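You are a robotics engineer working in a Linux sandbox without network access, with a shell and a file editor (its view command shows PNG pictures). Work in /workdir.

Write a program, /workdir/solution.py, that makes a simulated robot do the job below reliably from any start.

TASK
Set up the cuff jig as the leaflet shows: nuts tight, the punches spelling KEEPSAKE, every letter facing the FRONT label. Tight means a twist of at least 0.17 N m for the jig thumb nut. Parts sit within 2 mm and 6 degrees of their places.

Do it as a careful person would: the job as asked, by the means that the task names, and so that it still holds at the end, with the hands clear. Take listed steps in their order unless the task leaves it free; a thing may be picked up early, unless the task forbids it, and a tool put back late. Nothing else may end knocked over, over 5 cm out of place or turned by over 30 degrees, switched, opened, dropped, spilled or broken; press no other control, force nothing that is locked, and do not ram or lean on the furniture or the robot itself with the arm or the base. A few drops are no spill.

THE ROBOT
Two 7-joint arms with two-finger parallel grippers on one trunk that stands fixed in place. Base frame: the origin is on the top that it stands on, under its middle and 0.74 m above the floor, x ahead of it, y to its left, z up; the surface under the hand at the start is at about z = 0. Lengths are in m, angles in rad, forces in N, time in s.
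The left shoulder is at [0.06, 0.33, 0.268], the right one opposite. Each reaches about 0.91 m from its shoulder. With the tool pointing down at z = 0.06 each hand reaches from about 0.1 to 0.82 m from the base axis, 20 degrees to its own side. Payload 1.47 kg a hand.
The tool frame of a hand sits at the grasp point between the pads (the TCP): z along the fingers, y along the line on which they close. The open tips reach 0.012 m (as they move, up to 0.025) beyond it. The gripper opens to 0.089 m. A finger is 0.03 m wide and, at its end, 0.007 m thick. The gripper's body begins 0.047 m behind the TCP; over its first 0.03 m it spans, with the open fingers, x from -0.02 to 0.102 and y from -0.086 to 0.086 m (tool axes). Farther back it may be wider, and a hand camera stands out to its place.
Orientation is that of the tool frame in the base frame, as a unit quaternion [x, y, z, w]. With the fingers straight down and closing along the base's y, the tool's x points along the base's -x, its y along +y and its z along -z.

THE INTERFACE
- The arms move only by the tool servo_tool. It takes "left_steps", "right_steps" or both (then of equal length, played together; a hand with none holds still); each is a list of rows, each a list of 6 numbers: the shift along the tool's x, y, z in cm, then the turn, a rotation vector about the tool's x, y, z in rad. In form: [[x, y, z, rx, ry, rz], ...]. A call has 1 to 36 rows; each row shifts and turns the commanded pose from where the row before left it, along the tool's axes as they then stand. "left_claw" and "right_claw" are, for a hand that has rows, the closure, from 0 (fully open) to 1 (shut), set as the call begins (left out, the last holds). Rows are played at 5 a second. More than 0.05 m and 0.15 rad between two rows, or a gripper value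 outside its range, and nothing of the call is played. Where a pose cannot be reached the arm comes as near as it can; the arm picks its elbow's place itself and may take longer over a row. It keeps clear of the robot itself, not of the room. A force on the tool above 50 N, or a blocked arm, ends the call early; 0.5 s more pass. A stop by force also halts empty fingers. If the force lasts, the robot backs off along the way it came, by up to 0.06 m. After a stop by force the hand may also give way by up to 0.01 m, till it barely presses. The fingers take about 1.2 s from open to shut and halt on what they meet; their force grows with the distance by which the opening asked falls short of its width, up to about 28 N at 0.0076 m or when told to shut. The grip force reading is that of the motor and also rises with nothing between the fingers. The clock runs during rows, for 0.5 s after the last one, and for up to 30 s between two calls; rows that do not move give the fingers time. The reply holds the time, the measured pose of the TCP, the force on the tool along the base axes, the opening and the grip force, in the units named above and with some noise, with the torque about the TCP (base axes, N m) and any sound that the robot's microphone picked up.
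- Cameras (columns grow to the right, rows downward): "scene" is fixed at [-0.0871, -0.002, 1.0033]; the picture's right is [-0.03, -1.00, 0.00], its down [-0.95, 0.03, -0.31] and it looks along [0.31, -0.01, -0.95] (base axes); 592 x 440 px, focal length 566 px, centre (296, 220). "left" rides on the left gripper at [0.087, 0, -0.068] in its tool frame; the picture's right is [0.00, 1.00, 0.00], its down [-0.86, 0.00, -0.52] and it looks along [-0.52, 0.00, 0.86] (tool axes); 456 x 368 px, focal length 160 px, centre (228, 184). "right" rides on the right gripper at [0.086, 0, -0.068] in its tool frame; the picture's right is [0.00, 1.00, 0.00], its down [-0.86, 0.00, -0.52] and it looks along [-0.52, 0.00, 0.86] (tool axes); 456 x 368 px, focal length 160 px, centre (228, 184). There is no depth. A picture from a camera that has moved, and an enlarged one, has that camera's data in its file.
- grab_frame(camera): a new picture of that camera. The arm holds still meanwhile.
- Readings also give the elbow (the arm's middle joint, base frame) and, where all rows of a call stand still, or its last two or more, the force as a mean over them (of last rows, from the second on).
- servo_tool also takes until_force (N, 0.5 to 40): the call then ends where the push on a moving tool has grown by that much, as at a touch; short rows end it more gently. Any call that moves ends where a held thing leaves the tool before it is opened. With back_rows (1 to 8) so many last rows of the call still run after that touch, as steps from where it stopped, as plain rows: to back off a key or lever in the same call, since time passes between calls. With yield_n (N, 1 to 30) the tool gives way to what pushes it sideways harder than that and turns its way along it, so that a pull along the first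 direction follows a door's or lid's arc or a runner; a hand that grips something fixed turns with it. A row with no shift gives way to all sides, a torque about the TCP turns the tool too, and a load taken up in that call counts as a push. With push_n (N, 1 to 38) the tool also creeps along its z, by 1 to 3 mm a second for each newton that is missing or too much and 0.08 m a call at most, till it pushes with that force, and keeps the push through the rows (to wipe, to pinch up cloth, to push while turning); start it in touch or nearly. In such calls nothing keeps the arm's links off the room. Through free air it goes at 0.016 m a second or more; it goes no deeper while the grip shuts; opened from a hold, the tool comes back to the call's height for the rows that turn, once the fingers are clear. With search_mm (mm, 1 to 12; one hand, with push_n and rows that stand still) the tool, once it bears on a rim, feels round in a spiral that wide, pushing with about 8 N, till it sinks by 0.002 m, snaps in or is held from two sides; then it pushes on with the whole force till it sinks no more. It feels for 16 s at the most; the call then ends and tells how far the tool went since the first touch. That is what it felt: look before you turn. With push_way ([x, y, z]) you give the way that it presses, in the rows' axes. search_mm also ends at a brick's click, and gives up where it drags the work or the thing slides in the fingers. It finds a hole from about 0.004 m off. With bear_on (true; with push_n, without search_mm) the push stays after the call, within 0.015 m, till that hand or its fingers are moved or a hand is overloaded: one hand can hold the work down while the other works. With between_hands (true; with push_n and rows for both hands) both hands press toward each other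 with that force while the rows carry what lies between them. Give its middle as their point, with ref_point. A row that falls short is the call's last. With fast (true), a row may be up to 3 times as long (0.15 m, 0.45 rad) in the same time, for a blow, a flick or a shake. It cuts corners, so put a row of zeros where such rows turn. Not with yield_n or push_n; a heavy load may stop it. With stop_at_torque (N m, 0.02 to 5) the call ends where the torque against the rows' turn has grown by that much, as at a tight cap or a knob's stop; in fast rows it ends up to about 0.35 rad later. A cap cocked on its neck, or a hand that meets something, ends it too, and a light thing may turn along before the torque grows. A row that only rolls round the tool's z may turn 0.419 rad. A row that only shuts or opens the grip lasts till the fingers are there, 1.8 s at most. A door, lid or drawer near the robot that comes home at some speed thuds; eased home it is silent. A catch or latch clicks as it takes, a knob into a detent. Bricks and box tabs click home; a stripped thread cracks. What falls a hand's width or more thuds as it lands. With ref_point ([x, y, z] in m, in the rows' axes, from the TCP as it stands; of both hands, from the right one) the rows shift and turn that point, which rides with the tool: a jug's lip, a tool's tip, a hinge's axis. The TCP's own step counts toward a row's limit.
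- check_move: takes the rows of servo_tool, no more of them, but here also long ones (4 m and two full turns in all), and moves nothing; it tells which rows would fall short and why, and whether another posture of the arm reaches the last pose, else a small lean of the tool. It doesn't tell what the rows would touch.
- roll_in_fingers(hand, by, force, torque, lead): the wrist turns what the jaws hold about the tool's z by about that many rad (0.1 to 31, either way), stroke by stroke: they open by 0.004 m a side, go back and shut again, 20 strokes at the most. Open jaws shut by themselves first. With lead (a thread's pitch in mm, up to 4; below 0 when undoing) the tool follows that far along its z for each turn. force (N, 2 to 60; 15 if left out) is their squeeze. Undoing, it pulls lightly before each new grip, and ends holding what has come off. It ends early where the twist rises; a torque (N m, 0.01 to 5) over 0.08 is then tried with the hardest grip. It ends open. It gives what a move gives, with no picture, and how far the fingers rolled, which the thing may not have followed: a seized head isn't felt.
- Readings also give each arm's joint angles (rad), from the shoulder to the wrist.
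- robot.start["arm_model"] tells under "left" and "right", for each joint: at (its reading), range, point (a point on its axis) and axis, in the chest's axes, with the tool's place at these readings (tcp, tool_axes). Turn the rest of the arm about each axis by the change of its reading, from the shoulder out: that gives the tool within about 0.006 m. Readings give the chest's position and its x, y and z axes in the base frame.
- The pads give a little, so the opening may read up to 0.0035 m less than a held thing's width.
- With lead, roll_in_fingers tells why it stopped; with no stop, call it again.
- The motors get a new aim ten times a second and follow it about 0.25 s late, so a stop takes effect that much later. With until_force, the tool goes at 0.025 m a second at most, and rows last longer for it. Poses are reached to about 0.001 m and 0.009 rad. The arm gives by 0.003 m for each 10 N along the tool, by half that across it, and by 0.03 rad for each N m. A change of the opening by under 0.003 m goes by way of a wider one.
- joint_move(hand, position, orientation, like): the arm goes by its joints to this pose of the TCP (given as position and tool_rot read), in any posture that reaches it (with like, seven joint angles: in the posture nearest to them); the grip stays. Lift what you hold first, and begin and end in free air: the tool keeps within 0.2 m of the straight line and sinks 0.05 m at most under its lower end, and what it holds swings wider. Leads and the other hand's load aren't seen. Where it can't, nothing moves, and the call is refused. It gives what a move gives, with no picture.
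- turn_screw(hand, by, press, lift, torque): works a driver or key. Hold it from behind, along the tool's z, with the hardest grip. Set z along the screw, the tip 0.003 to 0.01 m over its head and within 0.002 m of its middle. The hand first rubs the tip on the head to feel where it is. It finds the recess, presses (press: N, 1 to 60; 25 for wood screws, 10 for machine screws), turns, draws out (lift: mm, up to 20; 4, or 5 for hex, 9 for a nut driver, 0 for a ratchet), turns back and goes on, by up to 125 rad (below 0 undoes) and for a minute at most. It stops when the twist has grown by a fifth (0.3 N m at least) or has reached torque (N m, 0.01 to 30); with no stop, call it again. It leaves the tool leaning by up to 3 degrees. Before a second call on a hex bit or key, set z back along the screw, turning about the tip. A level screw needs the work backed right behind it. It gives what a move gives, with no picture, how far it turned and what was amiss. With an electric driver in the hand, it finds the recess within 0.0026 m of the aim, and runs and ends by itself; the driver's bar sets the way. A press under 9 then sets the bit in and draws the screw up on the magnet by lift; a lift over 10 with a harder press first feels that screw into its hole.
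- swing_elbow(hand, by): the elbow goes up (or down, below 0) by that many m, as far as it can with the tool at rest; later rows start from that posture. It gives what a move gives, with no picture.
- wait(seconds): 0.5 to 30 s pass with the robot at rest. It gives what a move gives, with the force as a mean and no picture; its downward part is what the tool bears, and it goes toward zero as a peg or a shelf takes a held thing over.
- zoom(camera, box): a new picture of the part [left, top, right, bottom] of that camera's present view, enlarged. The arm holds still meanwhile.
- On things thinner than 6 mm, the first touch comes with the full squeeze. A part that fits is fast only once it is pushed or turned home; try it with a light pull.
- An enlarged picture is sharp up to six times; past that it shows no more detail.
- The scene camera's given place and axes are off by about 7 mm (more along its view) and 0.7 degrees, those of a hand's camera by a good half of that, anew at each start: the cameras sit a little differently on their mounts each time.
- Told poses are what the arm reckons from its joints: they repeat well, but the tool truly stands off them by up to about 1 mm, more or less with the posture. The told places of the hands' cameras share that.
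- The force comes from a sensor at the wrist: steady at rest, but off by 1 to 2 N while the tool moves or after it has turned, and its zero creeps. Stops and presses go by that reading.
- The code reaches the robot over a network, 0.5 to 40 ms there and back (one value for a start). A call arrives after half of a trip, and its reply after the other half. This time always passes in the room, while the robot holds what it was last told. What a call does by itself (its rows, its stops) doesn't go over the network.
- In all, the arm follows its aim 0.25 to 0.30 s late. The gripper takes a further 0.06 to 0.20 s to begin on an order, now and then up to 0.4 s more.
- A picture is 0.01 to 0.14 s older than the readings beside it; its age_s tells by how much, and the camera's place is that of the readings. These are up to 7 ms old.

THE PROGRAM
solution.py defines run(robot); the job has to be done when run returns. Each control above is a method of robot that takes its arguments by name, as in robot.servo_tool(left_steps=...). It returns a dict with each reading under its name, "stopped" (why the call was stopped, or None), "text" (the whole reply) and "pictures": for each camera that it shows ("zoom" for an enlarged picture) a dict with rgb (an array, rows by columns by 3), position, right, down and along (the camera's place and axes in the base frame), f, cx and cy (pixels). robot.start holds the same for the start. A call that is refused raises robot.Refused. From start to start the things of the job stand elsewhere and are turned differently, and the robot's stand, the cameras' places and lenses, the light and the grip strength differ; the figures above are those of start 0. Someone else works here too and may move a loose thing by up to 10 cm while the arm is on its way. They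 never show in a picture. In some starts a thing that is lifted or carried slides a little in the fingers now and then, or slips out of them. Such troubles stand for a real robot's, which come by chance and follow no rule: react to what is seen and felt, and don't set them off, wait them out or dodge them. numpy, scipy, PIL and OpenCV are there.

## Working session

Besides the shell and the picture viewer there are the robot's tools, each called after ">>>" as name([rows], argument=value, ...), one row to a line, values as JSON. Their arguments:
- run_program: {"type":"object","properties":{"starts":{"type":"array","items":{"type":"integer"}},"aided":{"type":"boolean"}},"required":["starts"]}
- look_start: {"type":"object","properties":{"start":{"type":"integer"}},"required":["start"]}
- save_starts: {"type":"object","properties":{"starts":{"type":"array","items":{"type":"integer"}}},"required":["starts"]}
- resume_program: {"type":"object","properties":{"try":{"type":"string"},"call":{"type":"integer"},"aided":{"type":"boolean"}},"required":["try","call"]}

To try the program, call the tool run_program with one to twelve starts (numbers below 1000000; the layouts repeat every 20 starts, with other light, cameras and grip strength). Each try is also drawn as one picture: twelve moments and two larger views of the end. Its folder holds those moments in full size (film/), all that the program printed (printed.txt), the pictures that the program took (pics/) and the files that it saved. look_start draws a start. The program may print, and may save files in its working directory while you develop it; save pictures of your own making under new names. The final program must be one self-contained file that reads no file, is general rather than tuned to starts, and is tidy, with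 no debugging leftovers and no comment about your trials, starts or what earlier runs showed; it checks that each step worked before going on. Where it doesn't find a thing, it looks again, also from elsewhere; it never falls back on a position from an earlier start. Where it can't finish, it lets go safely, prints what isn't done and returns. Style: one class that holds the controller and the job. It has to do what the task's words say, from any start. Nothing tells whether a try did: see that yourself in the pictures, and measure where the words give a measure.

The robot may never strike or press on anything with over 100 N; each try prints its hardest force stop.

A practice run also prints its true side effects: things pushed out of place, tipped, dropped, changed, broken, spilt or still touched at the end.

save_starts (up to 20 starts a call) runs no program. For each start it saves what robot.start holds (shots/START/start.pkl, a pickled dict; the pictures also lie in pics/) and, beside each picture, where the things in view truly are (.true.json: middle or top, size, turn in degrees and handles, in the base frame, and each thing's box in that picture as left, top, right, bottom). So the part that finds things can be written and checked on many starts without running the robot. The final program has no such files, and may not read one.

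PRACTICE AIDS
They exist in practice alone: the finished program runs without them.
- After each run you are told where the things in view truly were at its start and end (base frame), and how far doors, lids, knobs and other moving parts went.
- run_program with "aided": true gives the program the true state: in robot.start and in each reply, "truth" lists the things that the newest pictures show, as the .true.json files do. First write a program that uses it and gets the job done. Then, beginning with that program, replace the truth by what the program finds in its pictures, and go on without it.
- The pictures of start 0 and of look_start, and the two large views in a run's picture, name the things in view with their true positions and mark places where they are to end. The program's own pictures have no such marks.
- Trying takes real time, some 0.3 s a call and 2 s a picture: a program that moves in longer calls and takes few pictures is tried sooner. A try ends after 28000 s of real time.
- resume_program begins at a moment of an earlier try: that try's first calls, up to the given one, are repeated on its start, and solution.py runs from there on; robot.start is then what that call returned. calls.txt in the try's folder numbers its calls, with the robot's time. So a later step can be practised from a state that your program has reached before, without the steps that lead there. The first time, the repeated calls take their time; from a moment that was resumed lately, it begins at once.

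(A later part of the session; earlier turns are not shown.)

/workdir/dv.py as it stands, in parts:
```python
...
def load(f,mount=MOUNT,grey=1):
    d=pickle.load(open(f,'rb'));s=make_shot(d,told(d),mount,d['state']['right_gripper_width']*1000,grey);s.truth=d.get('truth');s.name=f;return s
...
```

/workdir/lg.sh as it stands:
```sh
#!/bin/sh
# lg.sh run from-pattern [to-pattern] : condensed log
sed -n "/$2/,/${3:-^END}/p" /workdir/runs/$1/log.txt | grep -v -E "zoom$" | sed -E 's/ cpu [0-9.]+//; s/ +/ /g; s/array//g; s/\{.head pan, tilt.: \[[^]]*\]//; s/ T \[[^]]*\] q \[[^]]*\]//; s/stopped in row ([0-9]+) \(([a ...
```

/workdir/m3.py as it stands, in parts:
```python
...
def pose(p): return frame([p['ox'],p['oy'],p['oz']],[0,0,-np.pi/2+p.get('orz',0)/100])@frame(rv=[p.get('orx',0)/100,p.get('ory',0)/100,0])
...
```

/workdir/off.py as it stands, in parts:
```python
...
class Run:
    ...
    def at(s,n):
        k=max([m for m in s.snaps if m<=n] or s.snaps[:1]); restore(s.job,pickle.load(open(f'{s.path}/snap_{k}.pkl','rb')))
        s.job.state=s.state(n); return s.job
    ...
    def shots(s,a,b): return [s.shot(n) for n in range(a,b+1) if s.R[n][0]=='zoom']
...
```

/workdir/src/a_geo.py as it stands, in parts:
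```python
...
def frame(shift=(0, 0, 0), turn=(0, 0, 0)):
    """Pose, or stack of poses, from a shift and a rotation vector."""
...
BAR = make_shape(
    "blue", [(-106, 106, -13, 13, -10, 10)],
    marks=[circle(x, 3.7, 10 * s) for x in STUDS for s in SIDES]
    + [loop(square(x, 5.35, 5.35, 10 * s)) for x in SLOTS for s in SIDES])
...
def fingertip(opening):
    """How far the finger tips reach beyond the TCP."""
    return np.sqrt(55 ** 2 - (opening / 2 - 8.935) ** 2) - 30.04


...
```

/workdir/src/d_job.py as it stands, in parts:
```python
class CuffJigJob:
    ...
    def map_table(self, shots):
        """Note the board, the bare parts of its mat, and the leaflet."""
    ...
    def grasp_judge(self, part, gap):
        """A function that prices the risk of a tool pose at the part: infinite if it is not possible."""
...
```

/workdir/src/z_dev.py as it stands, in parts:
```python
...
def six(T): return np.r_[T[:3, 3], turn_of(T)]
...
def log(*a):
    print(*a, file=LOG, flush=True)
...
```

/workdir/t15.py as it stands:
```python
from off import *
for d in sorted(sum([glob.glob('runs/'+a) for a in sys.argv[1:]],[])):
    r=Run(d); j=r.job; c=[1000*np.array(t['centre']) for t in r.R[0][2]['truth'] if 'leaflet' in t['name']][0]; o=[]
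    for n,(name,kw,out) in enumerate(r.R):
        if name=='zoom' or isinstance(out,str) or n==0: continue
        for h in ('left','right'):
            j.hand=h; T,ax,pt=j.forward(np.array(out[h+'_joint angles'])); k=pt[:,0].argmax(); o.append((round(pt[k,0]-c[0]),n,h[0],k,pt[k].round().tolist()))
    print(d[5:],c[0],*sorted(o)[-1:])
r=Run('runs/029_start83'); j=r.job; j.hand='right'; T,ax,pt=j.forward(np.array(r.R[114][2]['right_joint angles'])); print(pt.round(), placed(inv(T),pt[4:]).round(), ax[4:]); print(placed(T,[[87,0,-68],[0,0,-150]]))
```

```bash
cd /workdir && ./lg.sh 029_start83 '>> mount guide' | cut -c1-260 | head -60; python3 t15.py '026*' '029*' 2>&1 | tail -30
```

```text
>> mount guide bar call 102
 plan guide bar -> ('grasp', ([ 93.9, 0. , -24.1, 0. , -30. , 0. ]), None, ([348. , 22. , 113.8, 69.3, -69.3, 69.3])) 
 . 103 servo r t 196.6 [ 200.1 -121.7 217.3 -3.9 0. 0.2] w 88.9 F [-0.1, -0.2, 0.8] 
 . 104 joint r t 200.6 [ 436.6 -427.5 217.5 93. -30.2 -4.1] w 88.9 F [0.8, -0.5, 0.0] 
 . 105 servo r t 202.2 [ 436.7 -426.9 217.5 93.1 -30.1 -4.2] w 35.1 F [1.0, -0.6, -0.1] 
 . 106 servo r t 209.0 [ 436.6 -427.3 63. 92.8 -29.8 -3.7] w 35.1 F [-0.2, 0.0, 0.3] 
 track guide bar -> [ 438.5 -330.6 9.2 -126.7 124.2 -3.8] [0.86] ERR [ 0.5 2.4 -0.8] tilt 180/176.5
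 . 110 servo r t 210.1 [ 438. -424.8 57.5 93.6 -30.1 -4. ] w 35.1 F [0.1, 0.0, 0.0] 
 settle -> None [ 0.6 -0.2 0.4 0.1 0.1 0.5]
 . 111 servo r t 212.3 [ 438.1 -424.9 34.8 92.9 -30.3 -4. ] w 35.5 F [-0.5, 0.1, 0.5] TOUCH 7
 . 112 servo r t 214.5 [ 438.3 -424.9 35.6 93. -30.2 -3.9] w 26.5 F [0.3, -0.1, 2.1] 
 pick guide bar -> True 
 . 113 servo r t 215.4 [ 437.5 -424.8 42.6 93.1 -29.7 -4.3] w 26.1 F [0.1, 0.1, -2.4] 
 . 114 servo r t 221.5 [ 460.9 -248.4 275.7 98.4 -21.2 26.2] w 26.1 F [-0.5, 0.2, -2.5] stopped in row 24 (right hand): the arm was blocked (hand on something outside); the commanded pose is now the measured one {'the right wrist leant on something, up to 46 N
 carry guide bar -> None 
 sight guide bar -> [2] [0.04, 0.08, 0.1, 0.08, 0.14, 0.16, 0.08, 0.11, 0.1, 0.14, 0.15, 0.11, 0.1, 0.94] slid [ 0.2 0. 11.7 0. 10.4 -0. ] ERR [ 4.3 32.3 34.6] tilt 132/150.6
 . 117 servo r t 231.2 [396.5 -83.5 246.3 98.4 19.5 14. ] w 26.1 F [-0.9, 0.4, -2.6] {'hardest press of base, trunk or arm so far': '46 N'} 
 . 118 servo r t 237.1 [347.5 39.6 223.8 89.9 49.6 -0.1] w 26.1 F [-0.8, 0.8, -2.4] {'hardest press of base, trunk or arm so far': '46 N'} 
 settle -> None [-0.6 0.3 -0.5 -0. -0.1 0.1]
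 sight guide bar -> [2] [1.0, 0.99, 0.95, 0.92, 0.92, 0.92, 0.91, 0.9, 0.89, 0.88, 0.87, 0.87, 0.86, 1.0] slid [-0. 0. 0.1 -0. 0. 0. ] ERR [ -0.5 44.2 -16.8] tilt 65/89.9
 . 121 servo r t 239.6 [348.1 38.9 224.1 89.9 49.6 -0.1] w 26.1 F [-0.3, 0.1, -2.4] {'hardest press of base, trunk or arm so far': '46 N'} 
 . 122 servo r t 240.3 [348. 39.3 224.6 89.9 49.6 -0.1] w 26.1 F [-0.2, -0.1, -2.4] {'hardest press of base, trunk or arm so far': '46 N'} 
 settle -> None [-0.1 -0. 0.2 -0.1 -0.1 0.1]
 . 123 servo r t 241.5 [348.1 39.5 216.4 89.9 49.7 -0.1] w 26.1 F [0.1, 0.0, -2.4] {'hardest press of base, trunk or arm so far': '46 N'} 
 lower [348.1 39.3 218.4 97.8 -97.9 45.1] -> -1.9662984734844997 
 put guide bar -> [348. 22. 113.8 69.3 -69.3 69.3] 
 . 124 servo r t 242.4 [348.1 39.5 216.5 89.9 49.6 -0.1] w 34.7 F [0.3, -0.1, 0.2] {'hardest press of base, trunk or arm so far': '46 N'} 
 . 125 servo r t 243.6 [348.4 39.4 251.3 89.9 49.6 -0.1] w 34.7 F [0.2, 0.1, -0.2] {'hardest press of base, trunk or arm so far': '46 N'} 
 . 126 servo r t 245.4 [348.4 39.4 251.3 89.9 49.6 -0.1] w 88.5 F [0.2, 0.1, 0.1] {'hardest press of base, trunk or arm so far': '46 N'} 
>> locate jig call 126
 . 127 servo r t 246.2 [348.2 39.2 273.2 90. 49.5 0. ] w 88.5 F [0.4, 0.0, 0.0] {'hardest press of base, trunk or arm so far': '46 N'} 
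 . 128 joint r t 248.6 [ 200.1 -120.6 272.5 116.4 0.1 0.1] w 88.5 F [1.6, -0.5, 0.2] {'hardest press of base, trunk or arm so far': '46 N'} 
 . 130 joint r t 251.8 [ 199.7 -120.4 142.8 -123.6 0.2 -0.1] w 88.5 F [1.7, -0.4, 0.0] {'hardest press of base, trunk or arm so far': '46 N'} 
 . 132 joint r t 254.9 [ 199.6 -120.4 142.8 -3.9 0.2 -0.1] w 88.5 F [1.5, -0.9, 0.8] {'hardest press of base, trunk or arm so far': '46 N'} 
 recognise jig -> [ 199.9 -120.3 7.8 -0. -0. -90. ] [0.62, 0.62, 0.62, 0.61] ERR [-0.1 -0.3 -0.7] tilt 0/0.0
>> locate guide bar call 133
 . 134 servo r t 259.8 [ 199.5 -120.8 261.4 -4. 0.1 -0. ] w 88.5 F [1.7, -0.9, 1.1] {'hardest press of base, trunk or arm so far': '46 N'} 
 . 135 joint r t 265.2 [348.2 21.5 262.2 110.9 -0. 0.2] w 88.5 F [1.6, -0.4, 0.1] {'hardest press of base, trunk or arm so far': '46 N'} 
 . 137 joint r t 268.4 [ 347.5 22.1 261.9 -129.3 0.1 0.2] w 88.5 F [1.8, -0.6, 0.0] {'hardest press of base, trunk or arm so far': '46 N'} 
 . 139 joint r t 271.6 [347.4 21.9 261.9 -9.6 0. 0.2] w 88.5 F [1.7, -0.7, 0.9] {'hardest press of base, trunk or arm so far': '46 N'} 
 recognise guide bar -> [362.6 65.1 16.4 0. 0. -95.7] [('chamfer', 0.0), 0.56, 0.56, 0.56, 0.56, 0.48, 0.52] ERR [-0.4 0.1 -1.6] tilt 0/0.0
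 . 141 servo r t 275.6 [347.5 21.8 266.2 -9.1 0. 0.2] w 88.5 F [1.5, -1.0, 0.8] {'hardest press of base, trunk or arm so far': '46 N'} 
 . 142 joint r t 281.2 [362.4 64.9 265.7 112.6 15. -0.2] w 88.5 F [1.5, -0.5, -0.2] {'hardest press of base, trunk or arm so far': '46 N'} 
 . 144 joint r t 284.6 [ 362.5 65.2 267.3 -127.3 15.1 0. ] w 88.5 F [1.7, -0.5, -0.2] {'hardest press of base, trunk or arm so far': '46 N'} 
 . 146 joint r t 287.9 [362.6 65.4 265.8 -7.2 15. -0. ] w 88.5 F [2.4, -1.3, 1.0] {'hardest press of base, trunk or arm so far': '46 N'} 
 recognise guide bar -> [365.1 65.6 13.6 -70.5 77. -71.3] [('chamfer', 0.0), 0.5, 0.51, 0.5, 0.51, 0.53, 0.51] ERR [ 2.1 0.6 -4.4] tilt 0/94.9
 . 148 joint r t 294.6 [364.9 65.6 148.5 112.4 0.1 0.1] w 88.5 F [1.7, -0.7, 0.0] {'hardest press of base, trunk or arm so far': '46 N'} 
 . 150 joint r t 297.7 [ 365. 65.7 148.2 -127.7 0.2 0.2] w 88.5 F [1.9, -0.3, -0.1] {'hardest press of base, trunk or arm so far': '46 N'} 
 . 152 joint r t 300.9 [365.1 65.4 148.2 -7.5 0. 0.2] w 88.5 F [1.6, -1.0, 0.9] {'hardest press of base, trunk or arm so far': '46 N'} 
 recognise guide bar -> [ 363.1 64.8 17.5 120.8 -133.4 0. ] [('chamfer', 0.0), 0.68, 0.68, 0.67, 0.67, 0.67, 0.53, 0.53, 0.53, 0.53] ERR [ 0.1 -0.2 -0.5] tilt 0/180.0
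 . 154 joint r t 309.5 [363.3 64.4 108. 112.4 15.1 -0.2] w 88.5 F [1.2, -0.2, 0.1] {'hardest press of base, trunk or arm so far': '46 N'} 
 . 156 joint r t 312.9 [ 363. 64.1 87.2 -127.5 15.2 0.1] w 88.5 F [1.9, -0.3, -0.2] {'hardest press of base, trunk or arm so far': '46 N'} 
 . 158 joint r t 316.4 [363.2 64.7 87.2 -7.6 15.1 0. ] w 88.5 F [2.3, -1.2, 1.0] {'hardest press of base, trunk or arm so far': '46 N'} 
 recognise guide bar -> [363.1 65. 17.5 -0.1 -0.1 -95.7] [('chamfer', -111.5), 0.75, 0.75, 0.74, 0.74, 0.74, 0.51, 0.51, 0.51, 0.51] ERR [ 0.1 -0. -0.5] tilt 0/0.1
 seated guide bar -> False [-185.3 163.1 -34.3 -0. -0.1 -5.6]
>> mount guide bar call 159
 plan guide bar -> ('grasp', ([ -0. , 0. , 19.8, 0. , 180. , 0. ]), 'jig', ([ 0., 0., 44., 0., 0., 0.])) 
 . 160 joint r t 320.8 [363.4 64.9 81.6 -95.6 -0.2 -0.1] w 88.5 F [1.7, -0.4, 0.2] {'hardest press of base, trunk or arm so far': '46 N'} 
 . 161 servo r t 322.4 [363.4 65. 81.4 -95.5 -0.2 -0.1] w 34.3 F [1.7, -0.6, 0.1] {'hardest press of base, trunk or arm so far': '46 N'} 
 . 162 servo r t 323.6 [362.5 64.8 69.7 -95.6 0.2 -0. ] w 34.3 F [0.1, -0.1, 0.0] {'hardest press of base, trunk or arm so far': '46 N'} 
026_start60 542.0 (-151, 20, 'r', np.int64(6), [391.0, -112.0, 485.0])
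026_start61 539.0 (-78, 2, 'r', np.int64(6), [461.0, -49.0, 406.0])
026_start62 536.0 (-145, 20, 'r', np.int64(6), [391.0, -112.0, 485.0])
026_start63 546.0 (-44, 119, 'r', np.int64(6), [502.0, -229.0, 376.0])
026_start64 537.0 (-109, 2, 'r', np.int64(6), [428.0, -177.0, 416.0])
026_start65 548.0 (-157, 20, 'r', np.int64(6), [391.0, -112.0, 485.0])
026_start68 600.0 (-179, 42, 'r', np.int64(6), [421.0, -372.0, 236.0])
026_start69 540.0 (-149, 20, 'r', np.int64(6), [391.0, -112.0, 484.0])
026_start70 548.0 (-156, 3, 'r', np.int64(6), [392.0, -112.0, 481.0])
026_start71 642.0 (-139, 47, 'r', np.int64(6), [503.0, -327.0, 256.0])
029_start83 546.0 (-13, 114, 'r', np.int64(6), [533.0, -287.0, 401.0])
[[  60. -330.  268.]
 [  60. -330.  268.]
 [ 113. -339.  556.]
 [ 164. -336.  547.]
 [ 514. -319.  519.]
 [ 514. -319.  519.]
 [ 533. -287.  401.]] [[ -15.   75. -247.]
 [ -15.   75. -247.]
 [   0.    0. -150.]] [[ 0.95  0.05 -0.3 ]
 [ 0.03  0.96  0.27]
 [-0.48  0.25 -0.84]]
[[ 505.88 -346.06  301.56]
 [ 533.64 -286.67  401.54]]
```

View /workdir/start0/pics/000_scene.png

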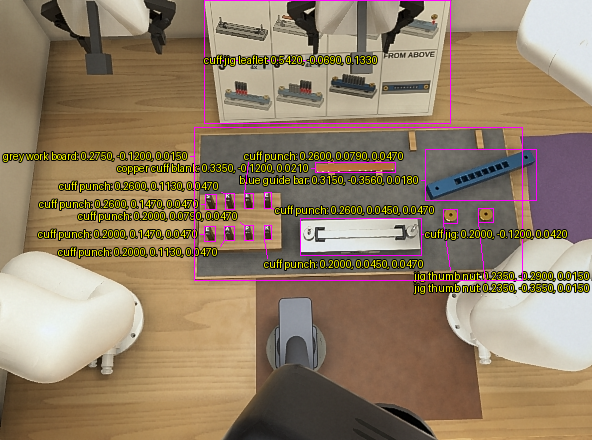

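```bash
cd /workdir && ls runs | grep -E 'start(3|23|43|63|83)$'; for r in $(ls runs | grep -E 'start(43|63)$'); do echo == $r; ./lg.sh $r '>> mount guide' '>> mount left' | grep -v -E 'joint r|settle' | cut -c1-220 | head -50; done
```

```text
003_start3
006_start3
007_start3
013_start3
016_start23
019_start23
019_start43
022_start23
022_start43
026_start63
027_start83
029_start83
== 019_start43
>> mount guide bar call 142
 plan guide bar -> ('grasp', ([ -0. , 0. , 27.8, 0. , 180. , 0. ]), 'jig', ([ 0., 0., 44., 0., 0., 180.])) 
 . 144 servo r t 271.5 [ 433.5 -331.6 163.1 -89. -0. 5.7] w 35.3 F [0.0, 0.2, -0.1] 
 . 145 servo r t 273.0 [ 433. -331.8 68. -88.9 0. 5.6] w 35.3 F [-0.2, 0.4, -0.1] 
 track guide bar -> [ 438.8 -332.4 9. 4.5 -4.5 -88.8] [0.94] ERR [ 0.8 0.6 -1. ] tilt 180/5.7
 . 148 servo r t 273.9 [ 434. -332.2 61.2 -88.5 0. 5.8] w 35.3 F [-0.1, 0.4, 0.2] 
 . 149 servo r t 276.0 [ 435. -332.6 40.4 -89. 0. 5.8] w 35.3 F [0.0, 0.0, -0.2] TOUCH 7
 . 150 servo r t 277.8 [ 435.3 -332.7 40.6 -89. -0. 5.7] w 26.0 F [-0.9, -0.1, 1.2] 
 pick guide bar -> True 
 . 151 servo r t 278.5 [ 435.4 -332.5 48.5 -89. -0. 5.7] w 26.0 F [-0.1, -0.2, -2.5] 
 . 152 servo r t 286.3 [ 207.2 -122.2 135.2 96. -0.3 -0.2] w 26.0 F [0.0, 0.0, -2.8] 
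 . 153 servo r t 287.3 [ 198.2 -120. 129.6 90.2 -0.2 -0.1] w 26.0 F [-0.1, -0.3, -2.7] 
 carry guide bar -> None 
 track jig -> [ 199.8 -119.5 7.5 -0. -0. -90. ] [0.95] ERR [-0.2 0.5 -1. ] tilt 0/0.0
 sight guide bar -> [2] slid [-0.1 0.1 -0.3 0. -0.3 0.1] ERR [-1.5 0.2 -0.7] tilt 174/0.6
 . 156 servo r t 289.3 [ 199.9 -119.2 120.3 90.2 0.6 -0.2] w 26.0 F [0.1, -0.2, -2.7] 
 track jig -> [ 200. -119.5 7.5 0. -0. -89.9] [0.98] ERR [-0. 0.5 -1. ] tilt 0/0.0
 sight guide bar -> [2] slid [-0.2 0.2 -0.1 0. -0.2 0.1] ERR [-0.9 -0.3 -1.1] tilt 174/0.5
 . 159 servo r t 291.3 [ 199.8 -119.6 119.6 90.2 0.3 0.2] w 26.0 F [-0.1, -0.3, -2.7] 
 . 160 servo r t 292.5 [ 199.8 -119.5 115.4 90.2 0.4 0.2] w 26.0 F [-0.7, 0.2, -2.6] TOUCH 4
 . 161 servo r t 303.1 [ 204.6 -120.8 82.2 86.9 -0.8 0.7] w 26.0 F [0.0, 0.7, -2.1] stopped in row 2 (right hand): it sank and bears again, or is held from two sides; the commanded pose is now the measured one {'the righ
 lower [ 199.9 -119.7 82.9 127.3 -127. 0.1] -> -0.6628576920961393 
 put guide bar -> [ 200. -119.5 51.5 -0. -0. 90.1] 
 . 162 servo r t 304.1 [ 204.6 -120.8 82.2 86.9 -0.8 0.7] w 34.4 F [-0.5, 0.4, 0.1] 
 . 163 servo r t 305.2 [ 204.8 -120.4 117.7 86.9 -0.9 0.6] w 34.4 F [-0.2, 0.1, -0.1] 
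 . 164 servo r t 307.2 [ 204.8 -120.4 117.5 86.9 -0.8 0.7] w 88.8 F [0.0, 0.1, 0.1] 
>> locate guide bar call 164
 recognise guide bar -> [ 204.6 -119.8 51.4 0. 0. -92.9] [('chamfer', 0.0), 0.83, 0.32, 0.53] ERR [-0.4 0.2 -0.6] tilt 180/0.0
 recognise guide bar -> [ 204.6 -119.8 51.5 -124. 130.4 0. ] [('chamfer', -64.5), 0.87, 0.31, 0.52] ERR [-0.4 0.2 -0.5] tilt 180/180.0
 seated guide bar -> False [ -0.1 4.7 0. -179.9 4.6 0. ]
>> review call 174
 . 175 servo r t 329.7 [ 204.8 -119.9 121.5 -4.5 15. 0.1] w 88.8 F [-0.7, 0.6, 0.1] 
>> locate jig call 175
 recognise jig -> None 
 recognise jig -> None 
 . 198 servo r t 380.8 [ 167. -83.6 245.8 -113.6 0.1 0.1] w 88.8 F [0.0, 0.1, 0.2] 
 recognise jig -> None 
 recognise jig -> None 
 recognise jig -> None 
 . 217 servo r t 418.0 [ 186.1 -117.9 217. -0.8 -0. 0. ] w 88.8 F [-0.5, 0.8, -0.3] 
 . 220 servo r t 424.3 [439.8 -62.9 252.8 95.2 -0.1 0.1] w 88.8 F [0.2, 0.1, 0.2] 
 recognise jig -> None 
 recognise jig -> None 
 . 237 servo r t 457.0 [ 481.2 -216.2 282.8 75.2 0.1 -0.1] w 88.8 F [-0.3, 0.3, -0.1] 
 . 240 servo r t 460.9 [ 481.4 -216.7 286.4 -164.9 0. -0.2] w 88.8 F [0.1, 0.2, -0.1] 
 recognise jig -> None 
 recognise jig -> None 
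 . 249 servo r t 481.2 [ 201.4 -115.1 275.3 -3.4 0.1 0.2] w 88.8 F [-0.5, 0.9, -0.1] 
 . 252 servo r t 487.4 [ 479. -112. 280.9 87.8 0.1 0.1] w 88.8 F [0.0, 0.4, 0.0] 
 . 255 servo r t 491.3 [ 479.1 -112. 287.7 -152.3 0.1 0. ] w 88.8 F [0.2, 0.2, -0.1] 
== 022_start43
>> mount guide bar call 137
 plan guide bar -> ('grasp', ([ 93.9, 0. , -24.1, 0. , -30. , 0. ]), None, ([348. , 30. , 113.4, 100.8, -41.8, 100.8])) 
 . 138 servo r t 221.8 [ 199.2 -119.8 214.6 -3.8 0.1 -0. ] w 88.8 F [-0.7, 0.7, -0.2] 
 . 140 servo r t 227.3 [ 435.7 -425.8 213.7 93.9 -30.2 -6.1] w 35.3 F [-0.2, 0.5, -0.5] 
 . 141 servo r t 229.5 [ 435.9 -425.8 64.4 94.2 -29.8 -6. ] w 35.3 F [0.0, 0.2, -0.3] 
 track guide bar -> [ 438.8 -330.1 8.9 -125.6 123.3 -5.6] [0.86] ERR [ 0.8 2.9 -1.1] tilt 180/174.7
 . 145 servo r t 230.4 [ 436.5 -423.8 56.6 94.1 -29.9 -6.1] w 35.3 F [-0.3, 0.2, -0.3] 
 . 146 servo r t 232.6 [ 438. -424.9 34.4 94.1 -29.9 -6.1] w 35.3 F [0.1, -0.5, 0.2] TOUCH 7
 . 147 servo r t 234.6 [ 437.9 -424.9 35.4 94.3 -30.3 -6.2] w 26.0 F [-0.8, -0.4, 2.5] 
 pick guide bar -> True 
 . 148 servo r t 235.4 [ 437.8 -424.7 41.6 94.2 -30. -6.3] w 26.0 F [0.0, 0.0, -2.2] 
 . 149 servo r t 243.2 [346.4 12.1 225.4 141.2 53. 12.5] w 26.0 F [0.5, -0.5, -2.4] 
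 . 150 servo r t 244.4 [328.3 47.7 225.7 135. 59.8 -0.1] w 26.0 F [0.2, -0.2, -1.9] 
 carry guide bar -> None 
 sight guide bar -> [2] [0.05, 0.06, 0.05, 0.04, 0.04, 0.04, 0.04, 0.02, 0.02, 0.02, 0.02, 0.01, 0.01, 0.96] slid [-0.9 0. 15. 0. 11.6 -0. ] ERR [-29.8 28.8 -29.6] tilt 52/78.6
 . 153 servo r t 247.2 [335.6 42. 226.8 134.9 48.7 -0.2] w 26.0 F [0.0, -0.3, -2.1] 
 sight guide bar -> [2] [1.0, 1.0, 0.92, 0.92, 0.91, 0.9, 0.9, 0.89, 0.88, 0.87, 0.85, 0.85, 0.83, 1.0] slid [ 0.3 0. 0.4 -0. 0.2 0. ] ERR [-31.6 30.2 -19.9] tilt 65/89.6
 . 156 servo r t 249.9 [336.4 41.9 227.6 135. 48.1 0.2] w 26.0 F [0.5, -0.4, -2.2] 
 . 157 servo r t 250.7 [335.9 43.5 227.1 134.8 48.4 -0.2] w 26.0 F [0.3, -0.1, -2.0] 
 . 158 servo r t 251.4 [336.4 41.9 227.2 134.8 48.4 -0.2] w 26.0 F [0.4, -0.2, -2.1] 
 . 159 servo r t 252.2 [335.6 42.3 227.6 135.8 48.2 0.6] w 26.0 F [0.4, -0.4, -2.2] 
 . 160 servo r t 253.4 [335.8 42.1 219.2 135.8 48.3 0.5] w 26.0 F [-0.1, 0.1, -2.3] 
 lower [335.9 42.3 221.3 138.3 -57.3 62. ] -> -2.0996087589184924 
 put guide bar -> [348. 30. 113.4 100.8 -41.8 100.8] 
 . 161 servo r t 254.6 [335.7 42.2 219.2 135.8 48.3 0.5] w 34.7 F [-0.1, 0.2, 0.1] 
 . 162 servo r t 255.7 [335.7 42.2 254. 135.9 48.2 0.5] w 34.7 F [0.1, 0.2, -0.1] 
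 . 163 servo r t 257.3 [335.7 42.3 253.9 135.8 48.2 0.4] w 88.8 F [0.0, 0.1, -0.2] 
>> locate guide bar call 163
 . 164 servo r t 258.1 [335.6 42.1 271.5 135.8 48.2 0.4] w 88.8 F [0.0, 0.1, -0.3] 
 recognise guide bar -> [317.9 58.8 54.8 8.2 20.6 -43.1] [('chamfer', 0.0), 0.64, 0.45, 0.45] ERR [-1.1 0.8 -1.2] tilt 22/21.6
 . 173 servo r t 274.9 [317.6 58.2 267.1 116.7 14.8 0.2] w 88.8 F [0.1, 0.2, -0.3] 
 recognise guide bar -> [318. 58.8 54.8 8.2 20.5 -43.2] [('chamfer', 91.0), 0.66, 0.44, 0.44] ERR [-1. 0.8 -1.2] tilt 22/21.6
 recognise guide bar -> [318.1 58.5 55.1 8.3 20.6 -43.3] [('chamfer', 0.0), 0.68, 0.43] ERR [-0.9 0.5 -0.9] tilt 22/21.6
 recognise guide bar -> [318.1 58.5 55. 8.3 20.6 -43.3] [('chamfer', 106.5), 0.73, 0.39] ERR [-0.9 0.5 -1. ] tilt 22/21.6
 seated guide bar -> False [-178.3 118.2 3.6 -8.7 20.5 45.6]
>> mount guide bar call 189
 plan guide bar -> ('grasp', ([ -5.1, 0. , 19.1, 0. , 165. , 0. ]), 'jig', ([ 0., 0., 44., 0., 0., 0.])) 
 . 191 servo r t 312.5 [319.1 56.5 132.9 -44. 6.7 0.1] w 34.7 F [-0.3, 0.5, -0.2] 
 . 192 servo r t 313.5 [320.2 57.1 106.3 -44. 6.7 0. ] w 34.7 F [-0.3, 0.7, -0.1] 
 track guide bar -> [318.1 58.1 55.1 8.2 20.6 -43.2] [0.85] ERR [-0.9 0.1 -0.9] tilt 22/21.6
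 . 196 servo r t 314.4 [319.8 56.6 99.2 -43.5 6.7 0.2] w 34.7 F [-0.1, 0.3, 0.0] 
 . 197 servo r t 316.4 [319.8 56.5 74.3 -43.5 6.5 -0.4] w 34.7 F [0.1, 0.0, 0.1] 
 . 198 servo r t 318.2 [319.8 56.3 74.5 -43.5 6.6 -0.4] w 26.0 F [-0.1, -0.7, 0.4] 
 pick guide bar -> True 
 . 199 servo r t 318.9 [319.5 56.4 81.7 -43.5 6.5 -0.4] w 26.0 F [-0.2, 0.0, -2.8] 
 . 200 servo r t 323.6 [ 199.5 -114.9 117.9 -90. -15.2 -0.1] w 26.0 F [0.2, -0.3, -2.5] 
 carry guide bar -> None 
 track jig -> [ 199.8 -119.9 7.4 -0. -0. -90.1] [0.98] ERR [-0.2 0.1 -1.1] tilt 0/0.0
 sight guide bar -> [2] slid [-0.3 -0. -0.2 -0. -0.1 0.1] ERR [-0.6 -0.2 -0.5] tilt 0/0.3
 . 203 servo r t 326.0 [ 199.6 -114.5 107.2 -90.1 -14.5 0.1] w 26.0 F [-0.1, -0.2, -2.5] 
== 026_start63
>> mount guide bar call 107
 plan guide bar -> ('grasp', ([ 93.9, 0. , -24.1, 0. , -30. , 0. ]), None, ([364. , -2. , 114.2, -35.2, -84.9, -35.2])) 
 . 108 servo r t 211.0 [ 199.5 -120.6 214.1 -3.8 0. 0.2] w 88.8 F [1.1, 1.8, -0.1] 
 . 110 servo r t 216.5 [ 435.8 -426.6 213.7 93.8 -30. -5.9] w 34.8 F [0.3, 0.2, 0.0] 
 . 111 servo r t 223.1 [ 434.1 -427.6 64.1 94.5 -29.5 -6.1] w 34.8 F [0.2, -0.1, -0.1] 
 track guide bar -> [ 438.7 -331. 9.5 -125.9 123.4 -5.5] [0.9] ERR [ 0.7 2. -0.5] tilt 180/174.9
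 . 115 servo r t 224.3 [ 436.1 -424.5 57. 93.7 -29.6 -5.8] w 34.8 F [0.1, 0.1, 0.1] 
 . 116 servo r t 226.2 [ 438.3 -425.8 34.6 94.3 -30.2 -6. ] w 34.5 F [0.9, -0.3, 1.4] 
 . 117 servo r t 228.0 [ 437.9 -426.2 34.6 94.1 -30.2 -5.8] w 26.8 F [-1.1, -1.2, 3.4] 
 pick guide bar -> True 
 . 118 servo r t 228.7 [ 437.6 -424.7 41.2 94.3 -29.7 -5.9] w 26.0 F [-0.3, -0.2, -2.1] 
 . 119 servo r t 236.5 [ 444.7 -124.9 284.8 -123. 31.7 -44.5] w 26.0 F [-0.9, -0.2, -3.1] 
 . 120 servo r t 238.9 [383.4 -21.6 285.5 -44.8 60.4 0.3] w 26.0 F [0.5, 0.2, -3.5] 
 . 121 servo r t 240.9 [381.7 -19.4 254.6 -44.6 59.8 0.5] w 26.0 F [-0.2, -0.1, -2.3] 
 carry guide bar -> None 
 sight guide bar -> [2] [0.13, 0.15, 0.14, 0.16, 0.16, 0.15, 0.2, 0.19, 0.17, 0.17, 0.16, 0.06, 0.04, 1.0] slid [ 4.5 0. 6.1 -0. 17.3 0. ] ERR [ 9.2 -10.1 -2.6] tilt 76/72.9
 . 124 servo r t 245.5 [367. -5.3 219. -45.3 42.9 -0.3] w 26.0 F [-0.4, 0.4, -2.1] 
 sight guide bar -> [2] [0.93, 0.92, 0.93, 0.93, 0.92, 0.92, 0.93, 0.92, 0.92, 0.92, 0.92, 0.92, 0.92, 0.93] slid [-2.9 -0. 3.2 -0. -0. 0. ] ERR [ 10.1 -10.7 -1.9] tilt 93/89.8
 . 127 servo r t 247.8 [365.7 -4. 223.5 -44.6 42.4 -0.1] w 26.0 F [-0.1, -0.1, -2.4] 
 . 128 servo r t 248.5 [366.8 -4.4 222.7 -44.9 43. 0.3] w 26.0 F [-0.2, -0.1, -2.5] 
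 sight guide bar -> [2] [0.92, 0.93, 0.93, 0.92, 0.93, 0.93, 0.92, 0.92, 0.92, 0.92, 0.92, 0.92, 0.92, 0.92] slid [-1.9 -0. 1.8 -0. -0. 0. ] ERR [ 9.2 -11.2 -4.8] tilt 93/89.7
 . 131 servo r t 251.5 [366. -5.2 225.2 -45.3 42.8 -0.4] w 26.0 F [0.1, 0.0, -2.1] 
 sight guide bar -> [2] [0.93, 0.92, 0.92, 0.93, 0.92, 0.92, 0.92, 0.92, 0.92, 0.92, 0.92, 0.92, 0.91, 0.92] slid [ 0. 0. -0. -0. 0. 0.] ERR [ 9.1 -10.9 -5.3] tilt 93/89.9
 . 134 servo r t 254.7 [366.4 -4.1 226.4 -44.1 42.5 0.6] w 26.0 F [0.0, 0.0, -2.7] 
 . 135 servo r t 255.6 [367.2 -5.9 226.3 -45.3 42.6 -0.3] w 26.0 F [0.1, 0.1, -1.4] 
 . 136 servo r t 256.3 [366. -3.7 225.2 -45. 42.7 0.2] w 26.0 F [-0.2, -0.3, -2.2] 
 . 137 servo r t 257.1 [366.4 -4.5 225.8 -44.5 42.6 0.2] w 26.0 F [0.2, 0.5, -2.4] 
 . 138 servo r t 258.3 [366. -3.9 217.5 -44.5 42.6 0.2] w 26.0 F [0.5, -0.2, -2.1] 
 lower [ 366.4 -4.6 219.7 -53.1 -128.6 -20.8] -> -2.2424253559542535 
 put guide bar -> [364. -2. 114.2 -35.2 -84.9 -35.2] 
 . 139 servo r t 259.2 [365.8 -4.7 217.4 -44.5 42.7 0.1] w 34.8 F [-0.1, 0.0, -0.1] 
 . 140 servo r t 260.4 [366.1 -4.9 252.9 -44.5 42.7 0.1] w 34.8 F [0.3, -0.1, 0.0] 
 . 141 servo r t 262.1 [366.2 -4.8 252.8 -44.5 42.7 0.1] w 88.8 F [-0.1, -0.2, 0.1] 
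>> locate jig call 141
 . 142 servo r t 263.0 [366.5 -4.9 286.4 -44.4 42.7 0.3] w 88.8 F [-0.1, -0.4, 0.0] 
 recognise jig -> [ 199.6 -120.4 8.2 -0. -0. -89.9] [0.63, 0.63, 0.63, 0.63, 0.62, 0.62] ERR [-0.4 -0.4 -0.3] tilt 0/0.0
>> locate guide bar call 148
 . 149 servo r t 280.1 [ 199.2 -120.7 262.8 -3.4 0.1 0.2] w 88.8 F [0.4, 0.9, 0.7] 
 recognise guide bar -> [357.3 6.3 114. -35. -85. -35. ] [('chamfer', 0.0), 0.79, 0.37] ERR [-0.7 -0.7 0. ] tilt 90/90.0
 . 156 servo r t 293.9 [363.7 -2.7 269.9 -12.7 0. 0.2] w 88.8 F [0.0, 0.5, 1.0] 
 recognise guide bar -> [357.3 6.4 114.3 -35. -85. -35. ] [('chamfer', 0.0), 0.83, 0.21] ERR [-0.7 -0.6 0.3] tilt 90/90.0
 seated guide bar -> False [-126.6 157.9 62.1 35.3 -84.9 35.3]
>> mount guide bar call 162
 plan guide bar -> ('grasp', ([ 11.9, -0. , 20.6, -173.9, 0. , 46.6]), 'jig', ([ 0., 0., 44., 0., 0., 180.])) 
 . 163 servo r t 307.6 [356.7 6.7 297.3 -11.5 15. 0.1] w 88.8 F [0.2, 0.8, 0.6] 
 . 165 servo r t 314.9 [342.1 20.7 296.8 135.8 59.9 0.5] w 34.8 F [-1.7, -1.8, 0.3] 
 . 166 servo r t 321.1 [343.1 20.6 157.9 135. 59.8 -0.4] w 34.8 F [0.0, -0.2, 0.1] 
 track guide bar -> [357.6 6.5 114.2 -35. -85. -34.9] [0.8] ERR [-0.4 -0.5 0.2] tilt 90/90.0
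 . 170 servo r t 322.3 [343.1 21.2 149.9 135. 60.1 -0.1] w 34.8 F [0.2, 0.0, -0.3] 
 . 171 servo r t 324.1 [343.2 21.6 126.2 135. 60.1 -0.1] w 34.8 F [0.0, 0.1, -0.1] 
```

```bash
cd /workdir && ls runs/029_start83 runs/029_start83/film | head -40; ls shots | head -50; cat shots/3/pics/*scene*.true.json | python3 -c "
import json,sys
d=json.load(sys.stdin)
for t in (d if isinstance(d,list) else d['things']): print({k:t[k] for k in t if k in ('name','centre','size','turn','tilt','top')})"
```

```text
runs/029_start83:
calls.txt
film
film.png
log.txt
pics
printed.txt
rec.pkl
snap_102.pkl
snap_159.pkl
snap_68.pkl
solution.py

runs/029_start83/film:
00_0s.png
01_22s.png
02_47s.png
03_75s.png
04_98s.png
05_119s.png
06_144s.png
07_172s.png
08_212s.png
09_276s.png
10_334s.png
11_391s.png
0
1
10
11
12
13
14
15
16
17
18
19
2
3
4
5
6
7
8
9
{'name': 'copper cuff blank', 'centre': [0.335, -0.12, 0.021], 'size': [0.15, 0.016, 0.002], 'tilt': 0}
{'name': 'blue guide bar', 'centre': [0.438, -0.333, 0.01], 'size': [0.212, 0.026, 0.02], 'tilt': 180}
{'name': 'cuff punch', 'centre': [0.26, 0.113, 0.047], 'size': [0.01, 0.01, 0.07], 'tilt': 0}
{'name': 'cuff punch', 'centre': [0.2, 0.147, 0.047], 'size': [0.01, 0.01, 0.07], 'tilt': 0}
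{'name': 'cuff punch', 'centre': [0.26, 0.045, 0.047], 'size': [0.01, 0.01, 0.07], 'tilt': 0}
{'name': 'cuff punch', 'centre': [0.2, 0.079, 0.047], 'size': [0.01, 0.01, 0.07], 'tilt': 0}
{'name': 'cuff punch', 'centre': [0.26, 0.147, 0.047], 'size': [0.01, 0.01, 0.07], 'tilt': 0}
{'name': 'cuff punch', 'centre': [0.2, 0.113, 0.047], 'size': [0.01, 0.01, 0.07], 'tilt': 0}
{'name': 'cuff punch', 'centre': [0.2, 0.045, 0.047], 'size': [0.01, 0.01, 0.07], 'tilt': 0}
{'name': 'cuff punch', 'centre': [0.26, 0.079, 0.047], 'size': [0.01, 0.01, 0.07], 'tilt': 0}
{'name': 'jig thumb nut', 'centre': [0.232, -0.266, 0.015], 'size': [0.024, 0.023, 0.014], 'tilt': 0}
{'name': 'jig thumb nut', 'centre': [0.218, -0.345, 0.015], 'size': [0.024, 0.023, 0.014], 'tilt': 0}
{'name': 'cuff jig leaflet', 'centre': [0.546, -0.119, 0.133], 'size': [0.42, 0.193, 0.265], 'tilt': 0}
{'name': 'grey work board', 'centre': [0.275, -0.12, 0.015], 'size': [0.6, 0.29, 0.03], 'tilt': 0}
{'name': 'cuff jig', 'centre': [0.2, -0.12, 0.042], 'size': [0.216, 0.06, 0.067], 'tilt': 0}
```

```bash
cd /workdir && cat t14.py; cat dv.py; cat rp.py; time python3 t14.py '029*' '026_start63' '022_start43' '022_start23' 2>&1 | tail
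```

```text
from off import *
ims=[]
tl=lambda T: np.degrees(np.arccos(-T[2,2].clip(-1,1)))
for d in sorted(sum([glob.glob('runs/'+a) for a in sys.argv[1:]],[])):
    r=Run(d); L=open(d+'/log.txt').read(); n=int(re.search(r'locate rack call (\d+)',L)[1])
    j=r.at(int(re.search(r'mount guide bar call (\d+)',L)[1])); o=[]
    for k in (0,1):
        if k: j.ground[:]=0; j.map_table(r.shots(n-3,n))
        p=j.plan(j.bar,4.5) or j.plan(j.bar,2)
        o.append(p and '%s %.0f/%.0f %s'%((j.bar.pose@p.grasp)[:2,3].round(),tl(j.bar.pose@p.grasp),tl(target(p)@p.grasp),p.base.name if p.base else p.place[2,:3].round()))
    c=[1000*np.array(t['centre']) for t in r.R[0][2]['truth'] if 'leaflet' in t['name']][0]
    ys=np.nonzero(j.ground[int(c[0])+100-10:int(c[0])+100].max(0)>60)[0]-850-c[1]
    print(d[5:],ys.min(),ys.max(),len(ys),o[0],'|',o[1] if o[0]!=o[1] else '=')
    ims.append(cv2.cvtColor(np.uint8((j.ground+40*(j.ground>0)).clip(0,255)[::-6,::-6]),cv2.COLOR_GRAY2RGB))
sheet('v/a.png',ims,5)
import pickle,glob,time,sys,os
exec(open('/workdir/src/a_geo.py').read()+open('/workdir/src/b_vis.py').read())
np.set_printoptions(precision=2,suppress=True,linewidth=170)
def told(d):
    T=np.eye(4);T[:3,:3]=Rotation.from_matrix(np.c_[d['right'],d['down'],d['along']]).as_matrix();T[:3,3]=np.array(d['position'])*1000
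    return T@inv(MOUNT)
def load(f,mount=MOUNT,grey=1):
    d=pickle.load(open(f,'rb'));s=make_shot(d,told(d),mount,d['state']['right_gripper_width']*1000,grey);s.truth=d.get('truth');s.name=f;return s
def six(T): return np.r_[T[:3,3],turn_of(T)]
def draw(shot,items,scene=(),whole=False,dots=True):
    im=np.uint8(shot.rgb.clip(0,255)).copy()
    if whole: shot=Record(**{**vars(shot),'clear':np.pad(np.ones_like(shot.clear)[3:-3,3:-3],3)})
    for sh,T in items:
        e=measure(shot,sh,T,.4,[*items,*scene])
        for u,o,f in zip(project(shot,e.points),e.offsets,e.found): cv2.circle(im,(int(u[0]*16),int(u[1]*16)),10,((0,255,0) if abs(o)<.3 else (255,255,0)) if f and abs(o)<.5 else (255,0,0),-1,cv2.LINE_AA,4)
    return im
def sheet(out,ims,cols=4):
    ims=[np.uint8(np.dstack([i]*3)*255) if i.ndim==2 else i for i in ims]
    while len(ims)%cols:ims.append(ims[0]*0)
    cv2.imwrite(out,np.vstack([np.hstack(ims[i:i+cols]) for i in range(0,len(ims),cols)])[...,::-1])
import pickle, numpy as np, cv2
def recs(path):
    f=open(path+'/rec.pkl','rb'); out=[('start',{},pickle.load(f))]
    while True:
        try: out.append(pickle.load(f))
        except EOFError: return out
def sheet(R, ns, out, cols=3, scale=1.0):
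    ims=[]
    for n in ns:
        if R[n][0]!='zoom': continue
        im=np.ascontiguousarray(R[n][2]['pictures']['zoom']['rgb'][...,::-1]).copy()
        im=cv2.resize(im,(int(640*scale),int(516*scale)),interpolation=cv2.INTER_AREA)
        cv2.putText(im,str(n),(5,20),0,0.7,(0,0,255),2); ims.append(im)
    while len(ims)%cols: ims.append(0*ims[0])
    cv2.imwrite(out,np.vstack([np.hstack(ims[i:i+cols]) for i in range(0,len(ims),cols)]))
if __name__=='__main__':
    import sys
    R=recs(sys.argv[1]); ns=[]
    for a in sys.argv[4:]:
        ns+=list(range(int(a.split('-')[0]),int(a.split('-')[-1])+1))
    sheet(R,ns,'v/s.png',int(sys.argv[2]),float(sys.argv[3]))
022_start23 -229.0 229.0 459 [ 439. -427.] 30/60 [1. 0. 0.] | =
022_start43 -228.0 228.0 457 [ 439. -426.] 31/60 [1. 0. 0.] | =
026_start63 -228.0 226.0 455 [ 438. -427.] 30/60 [1. 0. 0.] | =
029_start83 -228.0 226.0 455 [ 439. -427.] 30/60 [1. 0. 0.] | =
real	0m4.838s
user	0m4.487s
sys	0m0.454s
```

```bash
cd /workdir && cat > t16.py <<'E'
from off import *
r=Run('runs/029_start83'); L=open('runs/029_start83/log.txt').read(); n=int(re.search(r'locate rack call (\d+)',L)[1])
j=r.at(102); j.ground[:]=0; j.map_table(r.shots(n-3,n))
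print(six(j.bar.pose))
print('ground along x at y=-300',[(x,int(j.ground[x+100,-300+850])) for x in range(410,600,10)])
print('ground along y at x=500',[(y,int(j.ground[600,y+850])) for y in range(-400,-300,10)])
tl=lambda T: np.degrees(np.arccos(-T[2,2].clip(-1,1)))
for gap in (4.5,2):
    price=j.grasp_judge(j.bar,gap)
    ok=[]
    for g,w,c in zip(BAR.grasps,BAR.widths,BAR.costs):
        T=j.bar.pose@g
        if tl(T)<65 and abs(T[2,1])<.7:
            p=price(T,w)
            if p<np.inf:
                tip=(g@frame([0,0,fingertip(w)]))[:3,3]
                ok.append((tip.round().tolist(),round(tl(T)*np.sign(T[1,2])),round(p,1)))
    print(gap,ok)
E
python3 t16.py
```

```text
[ 438.41 -333.06    8.74 -126.68  124.24   -3.78]
ground along x at y=-300 [(410, 7), (420, 7), (430, 0), (440, 0), (450, 0), (460, 10), (470, 30), (480, 50), (490, 70), (500, 90), (510, 110), (520, 130), (530, 150), (540, 170), (550, 190), (560, 210), (570, 230), (580, 250), (590, 270)]
ground along y at x=500 [(-400, 0), (-390, 0), (-380, 0), (-370, 0), (-360, 0), (-350, 0), (-340, 86), (-330, 86), (-320, 90), (-310, 90)]
4.5 [([60.0, 0.0, 1.0], 4, np.int64(1)), ([60.0, 0.0, -3.0], 4, np.int64(0)), ([80.0, 0.0, 1.0], 4, np.int64(1)), ([80.0, 0.0, -3.0], 4, np.int64(0)), ([82.0, 0.0, -3.0], 30, np.int64(1)), ([81.0, 0.0, -3.0], 15, np.int64(0)), ([60.0, 0.0, -3.0], 4, np.int64(0)), ([80.0, 0.0, 1.0], 4, np.int64(1)), ([80.0, 0.0, -3.0], 4, np.int64(0)), ([81.0, -0.0, -3.0], 15, np.int64(0)), ([82.0, -0.0, -3.0], 30, np.int64(1))]
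2 [([60.0, 0.0, 1.0], 4, np.int64(1)), ([60.0, 0.0, -3.0], 4, np.int64(0)), ([80.0, 0.0, 1.0], 4, np.int64(1)), ([80.0, 0.0, -3.0], 4, np.int64(0)), ([82.0, 0.0, -3.0], 30, np.int64(1)), ([81.0, 0.0, -3.0], 15, np.int64(0)), ([60.0, 0.0, -3.0], 4, np.int64(0)), ([80.0, 0.0, 1.0], 4, np.int64(1)), ([80.0, 0.0, -3.0], 4, np.int64(0)), ([81.0, -0.0, -3.0], 15, np.int64(0)), ([82.0, -0.0, -3.0], 30, np.int64(1))]
```

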